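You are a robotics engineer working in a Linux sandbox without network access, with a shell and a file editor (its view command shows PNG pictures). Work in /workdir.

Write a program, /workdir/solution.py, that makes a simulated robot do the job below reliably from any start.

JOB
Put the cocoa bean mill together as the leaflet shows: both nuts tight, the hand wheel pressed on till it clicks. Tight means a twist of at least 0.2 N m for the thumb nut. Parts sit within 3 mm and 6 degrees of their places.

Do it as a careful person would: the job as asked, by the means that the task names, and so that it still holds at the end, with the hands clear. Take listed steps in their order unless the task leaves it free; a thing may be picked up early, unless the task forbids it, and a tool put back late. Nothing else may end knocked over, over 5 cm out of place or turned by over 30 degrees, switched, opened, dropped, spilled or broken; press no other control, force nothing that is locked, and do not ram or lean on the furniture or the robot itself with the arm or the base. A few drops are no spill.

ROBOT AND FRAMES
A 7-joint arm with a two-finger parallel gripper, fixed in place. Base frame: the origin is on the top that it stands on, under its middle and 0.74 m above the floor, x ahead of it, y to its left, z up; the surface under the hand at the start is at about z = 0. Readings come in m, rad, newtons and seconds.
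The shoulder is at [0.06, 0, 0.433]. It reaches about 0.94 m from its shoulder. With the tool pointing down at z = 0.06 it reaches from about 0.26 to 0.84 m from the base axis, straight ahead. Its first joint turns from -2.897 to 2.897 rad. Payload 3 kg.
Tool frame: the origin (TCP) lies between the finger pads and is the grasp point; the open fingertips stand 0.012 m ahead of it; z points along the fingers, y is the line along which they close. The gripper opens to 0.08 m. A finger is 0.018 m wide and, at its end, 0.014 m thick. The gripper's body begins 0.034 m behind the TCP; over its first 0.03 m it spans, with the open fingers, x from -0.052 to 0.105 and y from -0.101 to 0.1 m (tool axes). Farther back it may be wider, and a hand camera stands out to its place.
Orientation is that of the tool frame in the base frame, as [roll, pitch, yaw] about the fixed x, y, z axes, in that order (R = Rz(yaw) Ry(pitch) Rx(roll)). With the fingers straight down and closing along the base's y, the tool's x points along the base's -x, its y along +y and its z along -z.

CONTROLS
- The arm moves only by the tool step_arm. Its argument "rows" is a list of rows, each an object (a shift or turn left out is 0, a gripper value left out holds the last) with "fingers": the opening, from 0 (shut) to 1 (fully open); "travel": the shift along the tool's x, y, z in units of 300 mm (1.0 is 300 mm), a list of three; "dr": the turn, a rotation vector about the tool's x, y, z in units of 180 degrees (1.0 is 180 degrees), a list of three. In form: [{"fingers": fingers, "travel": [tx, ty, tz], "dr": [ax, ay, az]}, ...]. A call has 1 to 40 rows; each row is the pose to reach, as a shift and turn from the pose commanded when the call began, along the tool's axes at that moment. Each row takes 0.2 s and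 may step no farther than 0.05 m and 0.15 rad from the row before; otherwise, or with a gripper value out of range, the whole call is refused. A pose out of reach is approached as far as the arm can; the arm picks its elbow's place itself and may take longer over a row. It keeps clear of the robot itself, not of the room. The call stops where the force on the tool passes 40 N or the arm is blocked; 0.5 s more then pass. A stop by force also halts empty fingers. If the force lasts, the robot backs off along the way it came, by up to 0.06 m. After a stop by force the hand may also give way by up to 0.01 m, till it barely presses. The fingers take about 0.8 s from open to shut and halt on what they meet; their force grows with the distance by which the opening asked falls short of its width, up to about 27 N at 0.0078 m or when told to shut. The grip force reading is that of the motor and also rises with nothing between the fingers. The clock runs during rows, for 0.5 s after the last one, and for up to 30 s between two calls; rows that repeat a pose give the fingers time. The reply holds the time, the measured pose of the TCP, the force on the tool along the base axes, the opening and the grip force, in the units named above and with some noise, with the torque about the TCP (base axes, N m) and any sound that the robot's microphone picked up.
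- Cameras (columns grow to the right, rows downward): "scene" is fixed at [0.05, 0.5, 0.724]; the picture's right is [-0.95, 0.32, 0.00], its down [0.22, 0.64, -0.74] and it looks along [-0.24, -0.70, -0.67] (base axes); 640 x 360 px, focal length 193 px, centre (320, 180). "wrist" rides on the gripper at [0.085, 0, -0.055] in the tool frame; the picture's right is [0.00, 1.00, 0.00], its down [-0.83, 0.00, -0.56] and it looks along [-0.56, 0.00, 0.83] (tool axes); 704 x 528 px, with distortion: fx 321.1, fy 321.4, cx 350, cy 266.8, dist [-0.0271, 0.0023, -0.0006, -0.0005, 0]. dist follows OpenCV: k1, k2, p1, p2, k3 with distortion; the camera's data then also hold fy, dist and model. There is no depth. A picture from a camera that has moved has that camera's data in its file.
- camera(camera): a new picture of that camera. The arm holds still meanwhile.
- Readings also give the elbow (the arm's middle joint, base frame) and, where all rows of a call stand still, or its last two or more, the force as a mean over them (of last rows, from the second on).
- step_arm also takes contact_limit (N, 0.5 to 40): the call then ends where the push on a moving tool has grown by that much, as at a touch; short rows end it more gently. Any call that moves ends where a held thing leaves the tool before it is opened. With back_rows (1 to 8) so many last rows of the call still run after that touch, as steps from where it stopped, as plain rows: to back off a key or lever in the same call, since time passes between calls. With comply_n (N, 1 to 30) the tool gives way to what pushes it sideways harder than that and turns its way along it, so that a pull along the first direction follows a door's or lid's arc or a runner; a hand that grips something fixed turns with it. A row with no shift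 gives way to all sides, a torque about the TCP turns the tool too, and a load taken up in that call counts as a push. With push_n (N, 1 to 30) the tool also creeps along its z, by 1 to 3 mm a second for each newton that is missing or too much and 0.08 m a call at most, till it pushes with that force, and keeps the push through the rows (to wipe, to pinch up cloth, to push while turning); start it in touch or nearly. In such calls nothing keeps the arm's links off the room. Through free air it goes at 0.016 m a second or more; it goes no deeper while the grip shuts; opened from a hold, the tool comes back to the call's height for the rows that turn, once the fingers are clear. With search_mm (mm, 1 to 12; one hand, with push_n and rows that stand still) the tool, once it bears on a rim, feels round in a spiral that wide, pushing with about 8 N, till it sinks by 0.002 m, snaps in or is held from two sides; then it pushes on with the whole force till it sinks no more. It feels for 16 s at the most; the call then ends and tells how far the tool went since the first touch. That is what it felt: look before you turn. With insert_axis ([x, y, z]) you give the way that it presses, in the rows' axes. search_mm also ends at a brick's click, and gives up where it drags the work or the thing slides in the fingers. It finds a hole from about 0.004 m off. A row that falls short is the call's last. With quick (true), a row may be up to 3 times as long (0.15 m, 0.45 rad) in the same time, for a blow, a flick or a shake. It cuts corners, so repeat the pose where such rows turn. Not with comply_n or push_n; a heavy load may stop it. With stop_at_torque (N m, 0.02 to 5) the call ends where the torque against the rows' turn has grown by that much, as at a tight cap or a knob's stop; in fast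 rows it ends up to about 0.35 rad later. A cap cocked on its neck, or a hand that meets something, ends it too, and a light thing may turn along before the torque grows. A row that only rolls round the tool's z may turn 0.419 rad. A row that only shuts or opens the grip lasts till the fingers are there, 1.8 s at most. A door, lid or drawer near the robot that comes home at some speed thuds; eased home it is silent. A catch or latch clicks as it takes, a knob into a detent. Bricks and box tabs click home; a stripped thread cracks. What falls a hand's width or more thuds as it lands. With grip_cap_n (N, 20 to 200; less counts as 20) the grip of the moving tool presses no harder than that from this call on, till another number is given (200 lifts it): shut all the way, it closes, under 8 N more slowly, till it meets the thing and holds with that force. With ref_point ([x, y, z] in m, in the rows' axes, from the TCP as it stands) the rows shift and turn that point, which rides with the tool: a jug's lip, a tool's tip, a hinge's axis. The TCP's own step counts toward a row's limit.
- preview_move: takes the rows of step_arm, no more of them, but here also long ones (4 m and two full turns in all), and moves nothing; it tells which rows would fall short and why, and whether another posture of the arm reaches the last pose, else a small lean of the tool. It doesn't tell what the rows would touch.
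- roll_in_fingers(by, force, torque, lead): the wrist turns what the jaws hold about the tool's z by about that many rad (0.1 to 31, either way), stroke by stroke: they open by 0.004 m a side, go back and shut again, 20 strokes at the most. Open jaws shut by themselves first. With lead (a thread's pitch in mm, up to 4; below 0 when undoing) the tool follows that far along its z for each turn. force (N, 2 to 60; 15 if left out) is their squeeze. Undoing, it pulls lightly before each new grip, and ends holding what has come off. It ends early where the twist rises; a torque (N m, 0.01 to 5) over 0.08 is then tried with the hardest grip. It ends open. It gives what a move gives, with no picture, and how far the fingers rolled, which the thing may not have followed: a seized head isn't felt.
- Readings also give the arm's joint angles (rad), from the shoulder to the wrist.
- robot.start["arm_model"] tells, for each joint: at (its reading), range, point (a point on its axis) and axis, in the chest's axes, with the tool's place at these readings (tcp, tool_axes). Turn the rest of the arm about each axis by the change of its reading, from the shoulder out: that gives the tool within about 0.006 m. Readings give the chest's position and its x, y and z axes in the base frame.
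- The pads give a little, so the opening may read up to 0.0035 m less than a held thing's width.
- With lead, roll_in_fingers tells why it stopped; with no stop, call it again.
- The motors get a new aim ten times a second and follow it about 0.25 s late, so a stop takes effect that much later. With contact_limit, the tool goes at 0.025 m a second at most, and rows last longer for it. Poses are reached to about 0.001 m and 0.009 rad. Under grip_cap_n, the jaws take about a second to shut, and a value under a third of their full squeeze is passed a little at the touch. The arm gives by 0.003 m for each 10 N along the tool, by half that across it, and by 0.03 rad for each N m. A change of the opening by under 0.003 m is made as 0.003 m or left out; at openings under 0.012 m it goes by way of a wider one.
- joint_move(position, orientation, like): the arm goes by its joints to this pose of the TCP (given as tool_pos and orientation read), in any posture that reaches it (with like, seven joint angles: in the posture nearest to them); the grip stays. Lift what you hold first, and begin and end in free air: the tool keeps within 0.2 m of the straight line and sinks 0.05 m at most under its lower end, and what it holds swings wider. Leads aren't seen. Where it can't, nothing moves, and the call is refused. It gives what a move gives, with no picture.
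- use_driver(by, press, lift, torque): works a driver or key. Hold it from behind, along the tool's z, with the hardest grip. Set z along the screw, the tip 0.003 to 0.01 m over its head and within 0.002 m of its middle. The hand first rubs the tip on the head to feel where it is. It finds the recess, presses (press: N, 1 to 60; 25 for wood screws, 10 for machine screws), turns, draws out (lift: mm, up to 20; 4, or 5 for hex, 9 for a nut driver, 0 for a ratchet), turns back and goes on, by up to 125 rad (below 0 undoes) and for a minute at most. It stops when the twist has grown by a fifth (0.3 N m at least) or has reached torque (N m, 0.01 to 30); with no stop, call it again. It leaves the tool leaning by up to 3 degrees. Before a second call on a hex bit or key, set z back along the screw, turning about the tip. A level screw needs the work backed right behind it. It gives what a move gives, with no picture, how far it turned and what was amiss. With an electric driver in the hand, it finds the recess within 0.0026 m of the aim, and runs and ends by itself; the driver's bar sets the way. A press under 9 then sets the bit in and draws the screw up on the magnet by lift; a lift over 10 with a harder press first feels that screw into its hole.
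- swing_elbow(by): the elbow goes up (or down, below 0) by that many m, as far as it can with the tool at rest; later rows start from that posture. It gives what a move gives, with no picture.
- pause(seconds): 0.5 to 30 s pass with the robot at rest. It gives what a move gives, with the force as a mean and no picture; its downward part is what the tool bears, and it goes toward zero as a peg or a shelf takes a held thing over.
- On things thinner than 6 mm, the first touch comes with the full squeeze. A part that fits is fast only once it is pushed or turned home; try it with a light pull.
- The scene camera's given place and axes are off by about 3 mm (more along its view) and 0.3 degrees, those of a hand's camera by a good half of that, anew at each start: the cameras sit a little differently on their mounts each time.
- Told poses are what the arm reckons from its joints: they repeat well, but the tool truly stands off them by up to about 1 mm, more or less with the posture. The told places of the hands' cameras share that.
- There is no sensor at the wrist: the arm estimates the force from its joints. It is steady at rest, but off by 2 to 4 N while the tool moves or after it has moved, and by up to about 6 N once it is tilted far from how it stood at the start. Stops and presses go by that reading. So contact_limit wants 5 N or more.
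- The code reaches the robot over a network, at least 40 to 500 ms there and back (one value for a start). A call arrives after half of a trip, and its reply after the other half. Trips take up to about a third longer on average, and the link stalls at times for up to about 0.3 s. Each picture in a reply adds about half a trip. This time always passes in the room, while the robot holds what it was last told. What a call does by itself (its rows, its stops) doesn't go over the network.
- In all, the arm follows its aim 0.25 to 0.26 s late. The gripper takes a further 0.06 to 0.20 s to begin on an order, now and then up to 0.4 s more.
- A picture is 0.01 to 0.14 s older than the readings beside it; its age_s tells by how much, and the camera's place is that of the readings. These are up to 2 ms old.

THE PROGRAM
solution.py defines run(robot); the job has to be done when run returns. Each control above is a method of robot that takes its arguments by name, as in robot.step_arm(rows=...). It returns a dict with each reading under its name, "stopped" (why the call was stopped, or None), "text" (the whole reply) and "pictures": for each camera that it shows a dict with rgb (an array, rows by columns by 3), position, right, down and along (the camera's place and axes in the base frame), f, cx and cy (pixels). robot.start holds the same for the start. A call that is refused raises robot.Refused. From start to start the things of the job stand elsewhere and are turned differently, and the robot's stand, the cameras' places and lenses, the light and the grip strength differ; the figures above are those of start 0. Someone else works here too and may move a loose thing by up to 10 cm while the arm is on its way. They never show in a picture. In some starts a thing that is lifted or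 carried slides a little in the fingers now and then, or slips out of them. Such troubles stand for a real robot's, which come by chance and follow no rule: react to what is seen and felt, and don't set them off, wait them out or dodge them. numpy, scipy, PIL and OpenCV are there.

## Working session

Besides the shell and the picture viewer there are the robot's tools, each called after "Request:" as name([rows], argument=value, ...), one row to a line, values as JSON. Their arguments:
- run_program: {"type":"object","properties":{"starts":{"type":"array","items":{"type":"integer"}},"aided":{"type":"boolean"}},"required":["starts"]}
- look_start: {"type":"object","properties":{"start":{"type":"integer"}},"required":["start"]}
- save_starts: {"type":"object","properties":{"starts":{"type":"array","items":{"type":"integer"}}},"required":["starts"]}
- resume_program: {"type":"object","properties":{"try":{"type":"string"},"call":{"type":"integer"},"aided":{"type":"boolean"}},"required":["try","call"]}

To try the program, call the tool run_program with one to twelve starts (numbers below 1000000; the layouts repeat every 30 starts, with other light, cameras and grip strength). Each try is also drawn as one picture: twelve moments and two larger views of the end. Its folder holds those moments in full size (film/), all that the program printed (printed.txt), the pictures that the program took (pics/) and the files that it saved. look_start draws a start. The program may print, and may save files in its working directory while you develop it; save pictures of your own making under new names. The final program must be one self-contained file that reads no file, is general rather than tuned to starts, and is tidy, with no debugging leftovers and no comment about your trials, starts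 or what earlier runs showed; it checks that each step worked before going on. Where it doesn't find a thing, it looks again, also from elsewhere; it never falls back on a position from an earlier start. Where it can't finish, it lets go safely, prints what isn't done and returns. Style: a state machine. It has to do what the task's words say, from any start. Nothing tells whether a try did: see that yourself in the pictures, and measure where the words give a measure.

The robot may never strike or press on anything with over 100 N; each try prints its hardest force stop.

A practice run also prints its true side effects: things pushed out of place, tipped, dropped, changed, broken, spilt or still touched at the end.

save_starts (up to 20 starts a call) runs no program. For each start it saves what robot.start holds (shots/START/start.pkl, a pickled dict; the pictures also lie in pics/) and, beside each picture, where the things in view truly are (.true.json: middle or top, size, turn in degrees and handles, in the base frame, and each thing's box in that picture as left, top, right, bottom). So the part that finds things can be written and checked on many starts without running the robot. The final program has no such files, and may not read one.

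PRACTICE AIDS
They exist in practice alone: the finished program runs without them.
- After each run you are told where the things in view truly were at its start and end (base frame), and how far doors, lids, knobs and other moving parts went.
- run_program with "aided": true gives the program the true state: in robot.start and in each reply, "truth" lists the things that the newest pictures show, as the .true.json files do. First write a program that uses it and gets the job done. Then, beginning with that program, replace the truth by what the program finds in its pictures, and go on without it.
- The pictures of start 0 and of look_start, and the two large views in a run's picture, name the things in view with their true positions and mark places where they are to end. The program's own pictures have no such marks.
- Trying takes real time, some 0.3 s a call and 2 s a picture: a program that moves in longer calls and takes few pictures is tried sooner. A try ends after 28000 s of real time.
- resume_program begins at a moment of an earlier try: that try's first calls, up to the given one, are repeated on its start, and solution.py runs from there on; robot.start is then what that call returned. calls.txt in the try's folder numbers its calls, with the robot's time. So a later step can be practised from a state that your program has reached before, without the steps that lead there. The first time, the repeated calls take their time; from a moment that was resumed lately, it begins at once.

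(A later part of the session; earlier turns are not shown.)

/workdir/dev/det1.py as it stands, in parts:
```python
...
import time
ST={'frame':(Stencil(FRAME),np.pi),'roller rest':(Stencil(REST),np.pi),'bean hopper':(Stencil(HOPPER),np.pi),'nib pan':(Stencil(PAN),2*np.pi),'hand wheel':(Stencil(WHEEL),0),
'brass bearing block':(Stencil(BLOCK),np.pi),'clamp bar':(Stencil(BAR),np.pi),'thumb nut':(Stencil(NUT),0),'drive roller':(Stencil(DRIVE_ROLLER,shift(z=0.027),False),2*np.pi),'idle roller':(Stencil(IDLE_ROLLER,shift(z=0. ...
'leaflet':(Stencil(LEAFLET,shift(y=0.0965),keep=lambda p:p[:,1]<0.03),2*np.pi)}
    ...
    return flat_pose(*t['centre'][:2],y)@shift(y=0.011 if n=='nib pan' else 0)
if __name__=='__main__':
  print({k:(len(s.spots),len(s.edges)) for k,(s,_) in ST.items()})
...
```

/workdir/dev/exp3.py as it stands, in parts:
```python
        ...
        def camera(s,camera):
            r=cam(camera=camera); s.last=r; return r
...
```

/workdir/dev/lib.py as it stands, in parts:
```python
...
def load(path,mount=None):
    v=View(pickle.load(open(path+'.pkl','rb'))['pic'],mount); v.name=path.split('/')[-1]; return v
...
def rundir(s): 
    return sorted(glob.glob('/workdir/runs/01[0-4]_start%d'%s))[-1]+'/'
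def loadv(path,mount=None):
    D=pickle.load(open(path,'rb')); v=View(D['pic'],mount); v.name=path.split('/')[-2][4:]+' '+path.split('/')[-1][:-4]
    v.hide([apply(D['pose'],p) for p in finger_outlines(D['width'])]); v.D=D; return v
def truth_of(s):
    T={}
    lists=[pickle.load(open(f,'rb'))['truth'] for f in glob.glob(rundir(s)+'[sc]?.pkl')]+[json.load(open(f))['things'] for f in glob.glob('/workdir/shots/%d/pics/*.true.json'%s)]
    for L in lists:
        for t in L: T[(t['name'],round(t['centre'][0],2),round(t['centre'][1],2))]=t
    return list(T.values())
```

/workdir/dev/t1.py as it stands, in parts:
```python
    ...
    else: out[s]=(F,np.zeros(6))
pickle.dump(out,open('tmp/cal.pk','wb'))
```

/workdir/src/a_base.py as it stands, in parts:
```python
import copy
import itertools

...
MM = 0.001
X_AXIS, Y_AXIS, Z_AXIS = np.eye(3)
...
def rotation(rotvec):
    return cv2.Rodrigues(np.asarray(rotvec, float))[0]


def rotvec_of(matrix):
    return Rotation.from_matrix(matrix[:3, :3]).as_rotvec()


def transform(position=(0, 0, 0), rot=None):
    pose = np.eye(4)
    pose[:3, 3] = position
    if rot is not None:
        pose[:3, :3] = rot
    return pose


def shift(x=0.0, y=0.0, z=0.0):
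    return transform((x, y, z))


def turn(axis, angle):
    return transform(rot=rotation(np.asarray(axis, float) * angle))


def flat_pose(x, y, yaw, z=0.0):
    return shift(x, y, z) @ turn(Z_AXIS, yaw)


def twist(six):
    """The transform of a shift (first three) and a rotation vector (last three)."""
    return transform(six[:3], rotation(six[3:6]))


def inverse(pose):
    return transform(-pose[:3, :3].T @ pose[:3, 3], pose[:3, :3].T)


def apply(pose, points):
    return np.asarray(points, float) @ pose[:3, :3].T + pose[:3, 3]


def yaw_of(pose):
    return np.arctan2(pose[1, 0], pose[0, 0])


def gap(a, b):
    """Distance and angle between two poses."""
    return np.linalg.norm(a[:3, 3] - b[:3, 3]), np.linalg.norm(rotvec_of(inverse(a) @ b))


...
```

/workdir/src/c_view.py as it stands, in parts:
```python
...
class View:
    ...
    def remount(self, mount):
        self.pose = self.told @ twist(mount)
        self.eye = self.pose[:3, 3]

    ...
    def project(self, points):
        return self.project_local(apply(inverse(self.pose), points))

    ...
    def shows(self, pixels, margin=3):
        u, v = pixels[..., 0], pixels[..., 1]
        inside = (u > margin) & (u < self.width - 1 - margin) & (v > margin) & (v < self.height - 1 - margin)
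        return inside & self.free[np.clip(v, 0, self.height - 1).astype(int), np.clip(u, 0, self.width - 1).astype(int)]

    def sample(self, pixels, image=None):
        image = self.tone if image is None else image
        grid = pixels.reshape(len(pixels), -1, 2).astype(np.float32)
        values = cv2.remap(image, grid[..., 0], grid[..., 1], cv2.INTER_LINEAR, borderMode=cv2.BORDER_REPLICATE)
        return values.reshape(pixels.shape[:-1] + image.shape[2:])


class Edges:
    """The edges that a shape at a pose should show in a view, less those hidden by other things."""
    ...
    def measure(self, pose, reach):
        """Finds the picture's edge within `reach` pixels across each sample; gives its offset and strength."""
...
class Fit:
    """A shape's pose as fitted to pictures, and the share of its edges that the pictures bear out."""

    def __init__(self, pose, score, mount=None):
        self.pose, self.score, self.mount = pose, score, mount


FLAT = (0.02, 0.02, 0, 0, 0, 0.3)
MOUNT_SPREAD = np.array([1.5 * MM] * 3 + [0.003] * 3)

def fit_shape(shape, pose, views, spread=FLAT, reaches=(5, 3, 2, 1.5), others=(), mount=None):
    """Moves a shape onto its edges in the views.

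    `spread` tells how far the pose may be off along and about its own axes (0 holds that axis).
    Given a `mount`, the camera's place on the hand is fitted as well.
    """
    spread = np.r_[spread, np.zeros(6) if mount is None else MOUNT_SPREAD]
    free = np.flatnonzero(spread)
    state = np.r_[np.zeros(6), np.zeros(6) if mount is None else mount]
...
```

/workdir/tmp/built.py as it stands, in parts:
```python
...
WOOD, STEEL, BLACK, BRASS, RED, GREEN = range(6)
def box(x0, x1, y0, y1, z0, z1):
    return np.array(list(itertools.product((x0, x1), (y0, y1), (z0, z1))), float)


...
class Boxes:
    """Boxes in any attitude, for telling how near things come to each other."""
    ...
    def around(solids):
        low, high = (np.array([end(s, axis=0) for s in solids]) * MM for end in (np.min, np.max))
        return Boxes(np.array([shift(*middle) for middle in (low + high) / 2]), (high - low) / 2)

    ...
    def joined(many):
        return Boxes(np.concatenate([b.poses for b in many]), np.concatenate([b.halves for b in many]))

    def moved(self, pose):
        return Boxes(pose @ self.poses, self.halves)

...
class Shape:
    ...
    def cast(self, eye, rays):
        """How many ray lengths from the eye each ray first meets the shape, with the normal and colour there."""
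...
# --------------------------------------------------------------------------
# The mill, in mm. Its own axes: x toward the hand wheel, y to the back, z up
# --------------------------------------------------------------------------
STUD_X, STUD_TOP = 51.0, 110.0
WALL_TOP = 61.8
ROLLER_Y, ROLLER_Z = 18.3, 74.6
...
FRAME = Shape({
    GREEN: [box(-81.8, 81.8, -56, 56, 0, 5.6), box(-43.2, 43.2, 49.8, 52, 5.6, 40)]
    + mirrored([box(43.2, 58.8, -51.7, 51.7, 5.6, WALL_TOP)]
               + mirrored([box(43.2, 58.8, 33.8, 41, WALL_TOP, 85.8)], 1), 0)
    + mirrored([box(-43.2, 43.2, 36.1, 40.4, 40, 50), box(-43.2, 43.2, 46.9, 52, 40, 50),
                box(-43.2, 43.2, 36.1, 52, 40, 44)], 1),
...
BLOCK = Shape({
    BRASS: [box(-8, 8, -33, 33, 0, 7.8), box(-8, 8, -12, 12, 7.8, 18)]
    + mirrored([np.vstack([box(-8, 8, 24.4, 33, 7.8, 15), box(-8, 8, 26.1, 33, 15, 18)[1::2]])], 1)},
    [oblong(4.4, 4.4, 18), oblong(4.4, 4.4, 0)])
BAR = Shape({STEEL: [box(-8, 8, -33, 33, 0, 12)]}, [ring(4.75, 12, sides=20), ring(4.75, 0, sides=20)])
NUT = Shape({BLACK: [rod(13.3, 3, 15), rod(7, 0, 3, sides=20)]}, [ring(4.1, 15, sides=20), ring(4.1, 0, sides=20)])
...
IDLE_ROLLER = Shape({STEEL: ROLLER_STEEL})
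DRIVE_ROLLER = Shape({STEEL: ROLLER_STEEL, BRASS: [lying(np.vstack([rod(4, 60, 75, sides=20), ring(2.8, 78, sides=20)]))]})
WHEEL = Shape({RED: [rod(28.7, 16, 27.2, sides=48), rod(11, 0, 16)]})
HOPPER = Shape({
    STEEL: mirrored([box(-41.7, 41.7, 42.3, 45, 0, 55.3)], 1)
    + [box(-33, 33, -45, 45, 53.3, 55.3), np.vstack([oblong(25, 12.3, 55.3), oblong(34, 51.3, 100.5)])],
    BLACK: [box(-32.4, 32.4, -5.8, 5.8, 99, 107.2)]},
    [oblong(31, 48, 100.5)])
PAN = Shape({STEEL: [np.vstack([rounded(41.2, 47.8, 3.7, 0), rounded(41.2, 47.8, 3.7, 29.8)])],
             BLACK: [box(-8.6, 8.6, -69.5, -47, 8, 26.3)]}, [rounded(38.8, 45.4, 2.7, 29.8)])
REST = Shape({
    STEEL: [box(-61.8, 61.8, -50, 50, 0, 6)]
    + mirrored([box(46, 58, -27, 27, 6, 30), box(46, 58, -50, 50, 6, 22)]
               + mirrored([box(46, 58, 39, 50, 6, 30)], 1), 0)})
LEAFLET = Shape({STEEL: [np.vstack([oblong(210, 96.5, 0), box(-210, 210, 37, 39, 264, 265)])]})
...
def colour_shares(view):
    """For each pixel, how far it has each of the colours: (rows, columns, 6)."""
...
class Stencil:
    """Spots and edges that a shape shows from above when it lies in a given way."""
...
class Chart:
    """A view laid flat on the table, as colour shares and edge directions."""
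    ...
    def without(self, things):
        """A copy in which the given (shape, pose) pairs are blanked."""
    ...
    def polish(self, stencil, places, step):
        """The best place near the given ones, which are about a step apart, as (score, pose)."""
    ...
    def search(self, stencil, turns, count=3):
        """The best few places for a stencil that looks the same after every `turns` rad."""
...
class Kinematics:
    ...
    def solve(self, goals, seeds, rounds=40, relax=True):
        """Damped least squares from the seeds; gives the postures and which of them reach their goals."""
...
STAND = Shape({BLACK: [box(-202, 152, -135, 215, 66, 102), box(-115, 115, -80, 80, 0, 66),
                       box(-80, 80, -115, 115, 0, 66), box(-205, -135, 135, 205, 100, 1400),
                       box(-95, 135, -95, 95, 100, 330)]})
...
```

```bash
cd /workdir && python3 - <<'EOF'
s=open('src/c_view.py').read()
i=s.index("def fit_shape(")
s=s[:i]+'''def fit_shape(shape, pose, views, spread=FLAT, reaches=(5, 3, 2, 1.5), others=(), axes=None, mount=None):
    """Moves a shape onto its edges in the views.

    `spread` tells how far the pose may be off along and about the `axes` (0 holds that axis); these are the
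    base's at the shape's origin unless given. Given a `mount`, the camera's place on the hand is fitted as well.
    """
    axes = shift(*pose[:3, 3]) if axes is None else axes
    local = inverse(axes) @ pose
    spread = np.r_[spread, np.zeros(6) if mount is None else MOUNT_SPREAD]
    free = np.flatnonzero(spread)
    state = np.r_[np.zeros(6), np.zeros(6) if mount is None else mount]

    def misses(x):
        cameras = [e.view.pose if mount is None else e.view.told @ twist(x[6:]) for e in edges]
        return np.concatenate([e.misses(inverse(c) @ axes @ twist(x) @ local) for e, c in zip(edges, cameras)])

    for reach in reaches:
        edges = [e for e in (Edges(shape, pose, view, others) for view in views) if len(e.points) > 5]
        if not edges:
            return Fit(pose, 0.0, 0, mount)
        for e in edges:
            e.measure(pose, reach)
        strength = np.concatenate([e.strength * np.where(e.outline | (reach < 5), 1.0, 0.15) for e in edges])
        miss = misses(state)
        jac = np.stack([(misses(state + 1e-5 * np.eye(12)[i]) - miss) / 1e-5 for i in free], 1)
        step, prior = np.zeros(len(free)), 2.0 / spread[free] ** 2
        for scale in (1.0, 0.6, 0.4, 0.3, 0.3, 0.3):
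            weight = strength / (1 + ((miss + jac @ step) / (scale * reach + 0.15)) ** 2) ** 2
            step = -np.linalg.solve(jac.T @ (jac * weight[:, None]) + np.diag(prior),
                                    jac.T @ (weight * miss) + prior * state[free])
        state[free] += step
        pose = axes @ twist(state) @ local
        if mount is not None:
            for view in views:
                view.remount(state[6:])
    score = np.mean(strength * (np.abs(miss + jac @ step) < 0.5 * reaches[-1]))
    return Fit(pose, score, len(miss), None if mount is None else state[6:])


'''
s=s.replace('''    """A shape's pose as fitted to pictures, and the share of its edges that the pictures bear out."""

    def __init__(self, pose, score, mount=None):
        self.pose, self.score, self.mount = pose, score, mount
''','''    """A shape's pose as fitted to pictures, and the share of its edge samples that the pictures bear out."""

    def __init__(self, pose, score, samples, mount=None):
        self.pose, self.score, self.samples, self.mount = pose, score, samples, mount
''')
open('src/c_view.py','w').write(s)
EOF
cat > src/i_kinds.py <<'EOF'
# --------------------------------------------------------------------------
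# The kinds of parts, how each is held, and the leaflet's steps
# --------------------------------------------------------------------------

class Grasp:
    """The tool's pose in a part's axes. A `fitting` grasp serves for putting the part on the mill."""

    def __init__(self, pose, width, slack, cost, fitting):
        self.pose, self.width, self.opening, self.cost, self.fitting = pose, width, width + 2 * slack, cost, fitting


def pinches(point, closing, width, leans, back=0.0, fitting=True, cost=0.0, lean_cost=0.02):
    """Grasps either side of a point (mm), closing along a level line and leaning about it (degrees).

    A lean above 0 raises the camera. `back` draws the tool back from the point along its own axis.
    """
    upright = shift(*np.multiply(point, MM)) @ turn(Z_AXIS, np.radians(closing + 90)) @ turn(X_AXIS, np.pi)
    return [Grasp(upright @ turn(Y_AXIS, np.radians(lean)) @ shift(z=-back * MM), width * MM, slack * MM,
                  cost + extra + lean_cost * abs(lean), fitting)
            for lean in leans for slack, extra in ((6, 0.0), (3, 0.6))]


def about(axis, count):
    return [turn(axis, 2 * np.pi * i / count) for i in range(count)]


class Kind:
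    """`twins` are the turns that leave a part as it looks, `axis` is the one about which it is round."""

    def __init__(self, name, shape, twins, grasps=(), axis=None):
        self.name, self.shape, self.twins, self.grasps, self.axis = name, shape, np.array(twins), grasps, axis

    @functools.cached_property
    def stencil(self):
        return Stencil(self.shape, shift(z=-self.shape.low[2]))

    @property
    def turns(self):
        """The least turn about the vertical after which it looks the same."""
        upright = sum(twin[2, 2] > 0.999 for twin in self.twins)
        return 0.0 if upright > 4 else 2 * np.pi / upright

    def nearest_twin(self, goal, pose):
        """The pose nearest to `pose` in which the part looks as it does at `goal`."""
        twins = goal @ self.twins
        best = twins[np.argmax(np.einsum('nab,ab->n', twins[:, :3, :3], pose[:3, :3]))]
        if self.axis is not None:
            best = best @ turn(self.axis, rotvec_of(inverse(best) @ pose) @ self.axis)
        return best


SLIGHT = (-10, 10, -20, 20, -30, 30)
STEEP = SLIGHT + (0, -45, 45, -60, 60)
HALF_TURN = about(Z_AXIS, 2)

BLOCKS = Kind('bearing block', BLOCK, HALF_TURN,
              pinches((0, 0, 18), 0, 16, (0,) + SLIGHT)
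              + pinches((0, 0, 18), 0, 16, (-45, 45), fitting=False)
              + pinches((0, 0, 17.5), 90, 66, STEEP, fitting=False))
BARS = Kind('clamp bar', BAR, HALF_TURN,
            pinches((0, 0, 15), 0, 16, (0,)) + pinches((0, 0, 17.2), 0, 16, SLIGHT, cost=0.3)
            + pinches((0, 0, 17.2), 0, 16, (-45, 45), fitting=False)
            + pinches((0, 0, 17.2), 90, 66, STEEP, fitting=False))
NUTS = Kind('thumb nut', NUT, about(Z_AXIS, 24),
            pinches((0, 0, 16.5), 0, 26.6, (0,)) + pinches((0, 0, 9), 0, 26.6, STEEP, back=10, fitting=False), Z_AXIS)
DRIVE = Kind('drive roller', DRIVE_ROLLER, about(X_AXIS, 36),
             pinches((0, 0, 0), 0, 49.6, (0,), back=21.5) + pinches((0, 0, 0), 180, 49.6, (0,), back=21.5), X_AXIS)
IDLE = Kind('idle roller', IDLE_ROLLER, [a @ b for a in about(X_AXIS, 36) for b in HALF_TURN],
            pinches((0, 0, 0), 0, 49.6, (0,), back=21.5), X_AXIS)
WHEELS = Kind('hand wheel', WHEEL, about(Z_AXIS, 24),
              pinches((0, 0, 22.5), 0, 57.4, (0, -15, -25, 15, 30, 45), lean_cost=0.0), Z_AXIS)
HOPPERS = Kind('bean hopper', HOPPER, HALF_TURN,
               pinches((0, 0, 105), 90, 11.6, (0, -45, 45) + SLIGHT)
               + pinches((0, 0, 100), 0, 67, STEEP, fitting=False))
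PANS = Kind('nib pan', PAN, [np.eye(4)],
            pinches((0, -62.5, 19.5), 180, 17.2, (0, -12, -24), lean_cost=0.0)
            + pinches((0, -62.5, 19.5), 0, 17.2, (0, 15, 30, 45), fitting=False))
RESTS = Kind('roller rest', REST, HALF_TURN)
MILLS = Kind('frame', FRAME, HALF_TURN)


class Step:
    """A part and its seat in the mill's axes (mm). It goes in against `way`, and first meets the mill `entry` out."""

    def __init__(self, name, kind, seat, way, entry, rot=None):
        self.name, self.kind, self.way, self.entry = name, kind, way, entry * MM
        self.seat = transform(np.multiply(seat, MM), rot)
        self.thing, self.tries = None, 0


def leaflet_steps():
    def on_studs(name, kind, level):
        return [Step('%s %s' % (side, name), kind, (x, 0, level), Z_AXIS, STUD_TOP - level)
                for side, x in (('left', -STUD_X), ('right', STUD_X))]

    return (on_studs('bearing block', BLOCKS, WALL_TOP)
            + [Step('drive roller', DRIVE, (0, -ROLLER_Y, ROLLER_Z), Z_AXIS, 12),
               Step('idle roller', IDLE, (0, ROLLER_Y, ROLLER_Z), Z_AXIS, 12)]
            + on_studs('clamp bar', BARS, WALL_TOP + 18) + on_studs('thumb nut', NUTS, WALL_TOP + 30)
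            + [Step('hand wheel', WHEELS, (64, -ROLLER_Y, ROLLER_Z), X_AXIS, 17, rotation(Y_AXIS * np.pi / 2)),
               Step('bean hopper', HOPPERS, (0, 0, 44), Z_AXIS, 43),
               Step('nib pan', PANS, (0, 1, 5.6), -Y_AXIS, 106)])


EOF
sed -i 's/^import itertools/import functools\nimport itertools/' src/a_base.py
cat > src/j_room.py <<'EOF'
# --------------------------------------------------------------------------
# What is known of the table
# --------------------------------------------------------------------------

TABLE = Boxes.around([box(-3000, 3000, -3000, 3000, -300, 0)])

# Until the leaflet is found, nothing goes below its top.
UNKNOWN_TABLE = Boxes.around([box(-3000, 3000, -3000, 3000, -300, 268)])

# The hand keeps off the back of the table and the walls round it (the mill's axes).
OUT_OF_BOUNDS = Boxes.around([box(-2000, 2000, 235, 440, 0, 90), box(-2000, 2000, 440, 900, 0, 2000),
                              box(725, 1200, -2000, 2000, 0, 2000)])
LEAFLET_BOXES = Boxes.joined([
    Boxes.around([box(-213, 213, 0, 80, 0, 300)]).moved(shift(y=-0.0985) @ turn(X_AXIS, -0.47)),
    Boxes.around([box(-213, 213, 15, 100, 0, 268), box(-213, 213, -30, 15, 0, 120)])])

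# The slots of the roller rest, in its axes.
REST_SLOTS = [turn(Z_AXIS, yaw) @ shift(0, y, 0.027) for yaw in (0, np.pi) for y in (-0.032, 0.032)]


class Thing:
    def __init__(self, kind, pose):
        self.kind, self.pose = kind, pose


class Room:
    """The mill's frame, the leaflet, the parts that are on the mill and the things that lie loose."""

    def __init__(self):
        self.mill = self.leaflet = None
        self.fitted, self.loose = [], []

    def mill_solids(self, without=None):
        return [(FRAME, self.mill)] + [(t.kind.shape, t.pose) for t in self.fitted if t is not without]

    def solids(self, without=None):
        """All that can hide things in a picture, as (shape, pose)."""
        return (self.mill_solids(without) + [(t.kind.shape, t.pose) for t in self.loose if t is not without]
                + [(STAND, np.eye(4)), (LEAFLET, self.leaflet)])

    def obstacles(self, without=None, table=True, mill=True):
        if self.leaflet is None:
            return Boxes.joined([STAND.boxes, UNKNOWN_TABLE])
        solids = [(t.kind.shape, t.pose) for t in self.loose if t is not without]
        solids += self.mill_solids(without) if mill else []
        return Boxes.joined([STAND.boxes, OUT_OF_BOUNDS.moved(self.mill), LEAFLET_BOXES.moved(self.leaflet)]
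                            + [shape.boxes.moved(pose) for shape, pose in solids] + [TABLE] * table)


class Finder:
    """Finds things in a set of pictures."""

    LEAFLET_FOOT = shift(y=0.0965)

    def __init__(self, views):
        self.views, self.charts = views, [Chart(view) for view in views]

    def find(self, kind, known, count=1, least=0.72):
        """Up to `count` poses of a kind of thing, apart from what is known, the best first."""
        matches = [match for chart in self.charts
                   for match in chart.without(known).search(kind.stencil, kind.turns, count + 1)]
        poses = []
        for score, pose in sorted(matches, key=lambda match: -match[0]):
            fresh = all(gap(pose, other)[0] > 0.018 for other in poses)
            if score > least and fresh and len(poses) < count:
                fit = fit_shape(kind.shape, pose, self.views, reaches=(3, 2, 2), others=known)
                if fit.score > 0.3:
                    poses.append(fit.pose)
        return poses

    def leaflet(self, mill):
        """The leaflet, which faces one of the mill's long sides, or None."""
        stencil = Stencil(LEAFLET, self.LEAFLET_FOOT, keep=lambda points: points[:, 1] < 0.03)
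        grid = itertools.product((0, np.pi), np.arange(-0.2, 0.2, 0.02), np.arange(0.13, 0.31, 0.012),
                                 np.arange(-0.3, 0.3, 0.05))
        poses = [mill @ turn(Z_AXIS, side) @ flat_pose(x, y, yaw) for side, x, y, yaw in grid]
        places = np.array([(pose[0, 3], pose[1, 3], yaw_of(pose)) for pose in poses])
        known = [(FRAME, mill), (STAND, np.eye(4))]
        score, pose = max((chart.without(known).polish(stencil, places, 0.02) for chart in self.charts),
                          key=lambda match: match[0])
        return pose if score > 0.7 else None

    def roller_on_rest(self, kind, rest, known):
        """A roller in one of the rest's slots, or None."""
        stencil = Stencil(kind.shape, shift(z=0.027), ringed=False)
        slots = [rest @ slot for slot in REST_SLOTS]
        slots = [slot for slot in slots if all(gap(slot, pose)[0] > 0.02 for _, pose in known)]
        matches = [chart.polish(stencil, np.array([(slot[0, 3], slot[1, 3], yaw_of(slot))]), 0.004)
                   for slot in slots for chart in self.charts]
        for score, pose in sorted(matches, key=lambda match: -match[0])[:1]:
            fit = fit_shape(kind.shape, pose, self.views, reaches=(3, 2, 2), others=[(REST, rest)] + known)
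            if score > 0.6 and fit.score > 0.35:
                return fit.pose
        return None


def opens_to_front(mill, views):
    """Whether the frame's closed side is at the back, judged where only that wall can make the picture green."""
    votes = 0.0
    wall = np.stack(np.meshgrid(np.linspace(-0.036, 0.036, 9), [0.051], np.linspace(0.009, 0.037, 12)), -1)
    wall = wall.reshape(-1, 3)
    for view in views:
        green = np.ascontiguousarray(colour_shares(view)[..., GREEN])
        for sign, pose in ((1, mill), (-1, mill @ turn(Z_AXIS, np.pi))):
            back = inverse(pose @ turn(Z_AXIS, np.pi))
            points, eye = apply(pose, wall), apply(back, view.eye)
            clear = np.isinf(FRAME.cast(eye, apply(back, points) - eye)[0]) & view.shows(view.project(points))
            if clear.any():
                votes += sign * np.sum(view.sample(view.project(points[clear]), green) - 0.5)
    return votes > 0


EOF
cat > dev/det2.py <<'EOF'
from lib import *
import time
NAMES={'roller rest':RESTS,'bean hopper':HOPPERS,'nib pan':PANS,'hand wheel':WHEELS,'brass bearing block':BLOCKS,'clamp bar':BARS,'thumb nut':NUTS,'drive roller':DRIVE,'idle roller':IDLE}
def tpose(t):
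    y=np.radians(t['yaw']); n=t['name']
    if 'roller' in n and n!='roller rest': return flat_pose(*t['centre'][:2],y+np.pi/2,0.027)@shift(x=-0.009*(n=='drive roller'))
    return flat_pose(*t['centre'][:2],y)@shift(y=0.011 if n=='nib pan' else 0)
CAL=pickle.load(open('tmp/cal.pk','rb'))
def true_room(s):
    R=Room(); R.mill=CAL[s][0]
    for t in truth_of(s):
        if t['name']=='leaflet': R.leaflet=tpose(t)
        else: R.loose.append(Thing(NAMES[t['name']],tpose(t)))
    return R
if __name__=='__main__':
  for s in map(int,sys.argv[1:]):
    R=true_room(s); t0=time.time(); V=[loadv(f,CAL[s][1]) for f in sorted(glob.glob(rundir(s)+'s?.pkl'))]
    C=[loadv(f,CAL[s][1]) for f in sorted(glob.glob(rundir(s)+'c?.pkl'))]
    L=Finder(V[:1]).leaflet(R.mill); out=['L none' if L is None else 'L %d/%d'%(gap(L,R.leaflet)[0]*1000,np.degrees(gap(L,R.leaflet)[1])),'front %d%d'%(opens_to_front(R.mill,C),opens_to_front(R.mill@turn(Z_AXIS,np.pi),C))]
    F=Finder(V); known=[(FRAME,R.mill),(STAND,np.eye(4)),(LEAFLET,R.leaflet)]
    def rep(kind,P):
        tp=[t.pose for t in R.loose if t.kind is kind]
        e=[min([(gap(kind.nearest_twin(t,p),p)) for p in P]+[(9,9)]) for t in tp]
        out.append(kind.name.split()[-1][:4]+' '+','.join('%.0f/%.0f'%(a*1000,np.degrees(b)) if a<9 else 'MISS' for a,b in e))
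    for kind,n in ((RESTS,1),(HOPPERS,1),(PANS,1),(WHEELS,1),(BLOCKS,2),(BARS,2),(NUTS,2)):
        P=F.find(kind,known,n); rep(kind,P); known+=[(kind.shape,p) for p in P]
        if kind is RESTS and P:
            kn=[]
            for k in (DRIVE,IDLE):
                p=F.roller_on_rest(k,P[0],kn); rep(k,[] if p is None else [p])
                if p is not None: kn.append((k.shape,p))
            known+=kn
    print(s,'%.0fs'%(time.time()-t0),' '.join(out),flush=True)
EOF
export OMP_NUM_THREADS=1 OPENBLAS_NUM_THREADS=1; (python3 dev/det2.py $(seq 0 14) > tmp/o1 2>&1 & sleep 2; python3 dev/det2.py $(seq 15 29) > tmp/o2 2>&1; wait); cat tmp/o1 tmp/o2
```

```text
0 2s L 1/0 front 10 rest 0/0 roll 4/2 roll 4/4 hopp 1/0 pan 1/0 whee 2/0 bloc 0/0,0/0 bar 1/0,1/0 nut 1/0,1/0
1 2s L 4/0 front 10 rest 1/0 roll 2/2 roll 5/7 hopp 1/0 pan 2/0 whee 1/0 bloc 2/0,1/1 bar 1/0,1/0 nut 0/0,1/0
2 2s L 1/0 front 10 rest 0/0 roll 1/0 roll 6/7 hopp MISS pan 1/0 whee 0/0 bloc 1/0,0/0 bar 0/0,1/0 nut 0/0,1/0
3 2s L 3/0 front 10 rest 0/1 roll 1/0 roll 5/4 hopp 1/0 pan 0/0 whee 0/0 bloc 1/0,0/0 bar 0/0,0/0 nut 0/0,1/0
4 2s L 1/0 front 10 rest 1/0 roll 4/3 roll 3/5 hopp 0/0 pan 0/0 whee 1/0 bloc 0/0,0/0 bar 0/0,1/0 nut 1/0,0/0
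5 2s L 2/0 front 10 rest 1/1 roll 3/2 roll 3/4 hopp 1/0 pan 1/1 whee 1/0 bloc 0/0,1/1 bar 1/1,0/0 nut 1/0,1/0
6 2s L 0/0 front 10 rest 1/1 roll 3/1 roll 4/4 hopp 1/0 pan 1/1 whee 2/0 bloc 0/0,0/1 bar 1/0,1/0 nut 1/0,1/0
7 2s L 0/0 front 10 rest 1/0 roll 3/2 roll 6/7 hopp 1/0 pan 0/0 whee 0/0 bloc 1/1,1/0 bar 0/0,1/0 nut 1/0,1/0
8 2s L 3/0 front 10 rest 0/0 roll 2/0 roll 5/7 hopp MISS pan 1/1 whee 1/0 bloc 0/0,1/1 bar 1/0,1/0 nut 1/0,1/0
9 2s L 1/0 front 10 rest 1/0 roll MISS roll 6/3 hopp 1/0 pan 0/0 whee 1/0 bloc 1/0,1/0 bar 1/0,1/0 nut 1/0,1/0
10 2s L 3/0 front 10 rest 1/0 roll 1/2 roll 5/5 hopp 1/0 pan 1/0 whee 1/0 bloc 1/0,1/0 bar 1/0,1/0 nut 1/0,1/0
11 2s L 5/0 front 10 rest 0/0 roll 1/0 roll 7/7 hopp 1/0 pan 0/0 whee 1/0 bloc 0/0,0/0 bar 0/0,1/0 nut 1/0,1/0
12 2s L 2/0 front 10 rest 0/0 roll 4/3 roll 5/3 hopp 2/0 pan 1/0 whee 2/0 bloc 1/0,1/1 bar 1/0,1/0 nut 1/0,1/0
13 2s L 1/0 front 10 rest 1/0 roll 2/2 roll 4/5 hopp 1/0 pan 1/0 whee 0/0 bloc 1/1,0/0 bar 0/0,0/0 nut 0/0,0/0
14 2s L 2/0 front 10 rest 1/0 roll 5/2 roll 3/5 hopp MISS pan 0/0 whee 0/0 bloc 1/0,1/0 bar 1/1,2/1 nut 1/0,0/0
15 2s L 2/0 front 10 rest 1/0 roll MISS roll 7/6 hopp 2/0 pan 0/0 whee 2/0 bloc 0/1,1/1 bar 0/0,1/0 nut 1/0,1/0
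16 2s L 3/0 front 10 rest 1/0 roll 3/2 roll 3/6 hopp MISS pan 1/0 whee 1/0 bloc 1/0,1/0 bar 2/0,1/0 nut 1/0,0/0
17 2s L 2/0 front 10 rest 0/0 roll 4/3 roll 3/5 hopp MISS pan 1/0 whee 0/0 bloc 1/0,1/0 bar 1/0,1/0 nut 1/0,1/0
18 1s L 1/0 front 00 rest 4/1 roll 5/1 roll 3/5 hopp 5/0 pan 2/0 whee 4/0 bloc 1/1,2/0 bar 3/0,2/1 nut 1/0,4/0
19 2s L 2/0 front 10 rest 1/0 roll 4/4 roll 2/6 hopp 2/0 pan 2/0 whee 1/0 bloc 2/0,2/0 bar 2/0,1/0 nut 2/0,3/0
20 2s L 2/0 front 10 rest 2/0 roll 3/5 roll 8/8 hopp 2/0 pan 0/0 whee 1/0 bloc 2/0,2/0 bar 3/0,2/0 nut 1/0,0/0
21 2s L 2/0 front 10 rest 0/0 roll 4/3 roll 5/2 hopp 0/0 pan 1/0 whee 1/0 bloc 0/0,1/0 bar 1/0,1/0 nut 1/0,1/0
22 2s L 23/0 front 10 rest 1/0 roll 4/3 roll 3/3 hopp 0/0 pan 1/0 whee 1/0 bloc 1/0,1/1 bar 0/0,1/1 nut 0/0,1/0
23 2s L 1/0 front 10 rest 1/0 roll 3/3 roll 4/4 hopp MISS pan 1/0 whee 1/0 bloc 1/1,1/0 bar 1/0,1/0 nut 1/0,0/0
24 2s L 3/0 front 10 rest 1/0 roll 4/2 roll 2/5 hopp MISS pan 1/0 whee 2/0 bloc 1/0,1/0 bar 0/0,0/1 nut 1/0,1/0
25 2s L 3/0 front 10 rest 0/0 roll MISS roll 63/4 hopp MISS pan 1/0 whee 2/0 bloc 1/0,1/0 bar 1/0,0/0 nut 0/0,1/0
26 2s L 2/0 front 10 rest 1/0 roll MISS roll 4/7 hopp 1/0 pan 1/0 whee 1/0 bloc 1/0,1/0 bar 0/0,0/0 nut 0/0,1/0
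27 2s L 3/0 front 10 rest 1/0 roll 2/2 roll 6/6 hopp 1/1 pan 1/0 whee 0/0 bloc 1/0,1/0 bar 1/0,1/0 nut 1/0,1/0
28 2s L 1/0 front 10 rest 1/0 roll 2/1 roll 6/3 hopp 2/0 pan 2/1 whee 2/0 bloc 2/0,2/0 bar 2/0,3/0 nut 2/0,2/0
29 2s L 1/0 front 10 rest 0/0 roll 3/3 roll 3/4 hopp 2/0 pan 1/0 whee 1/0 bloc 0/0,2/0 bar 0/0,0/1 nut 1/0,1/0
```

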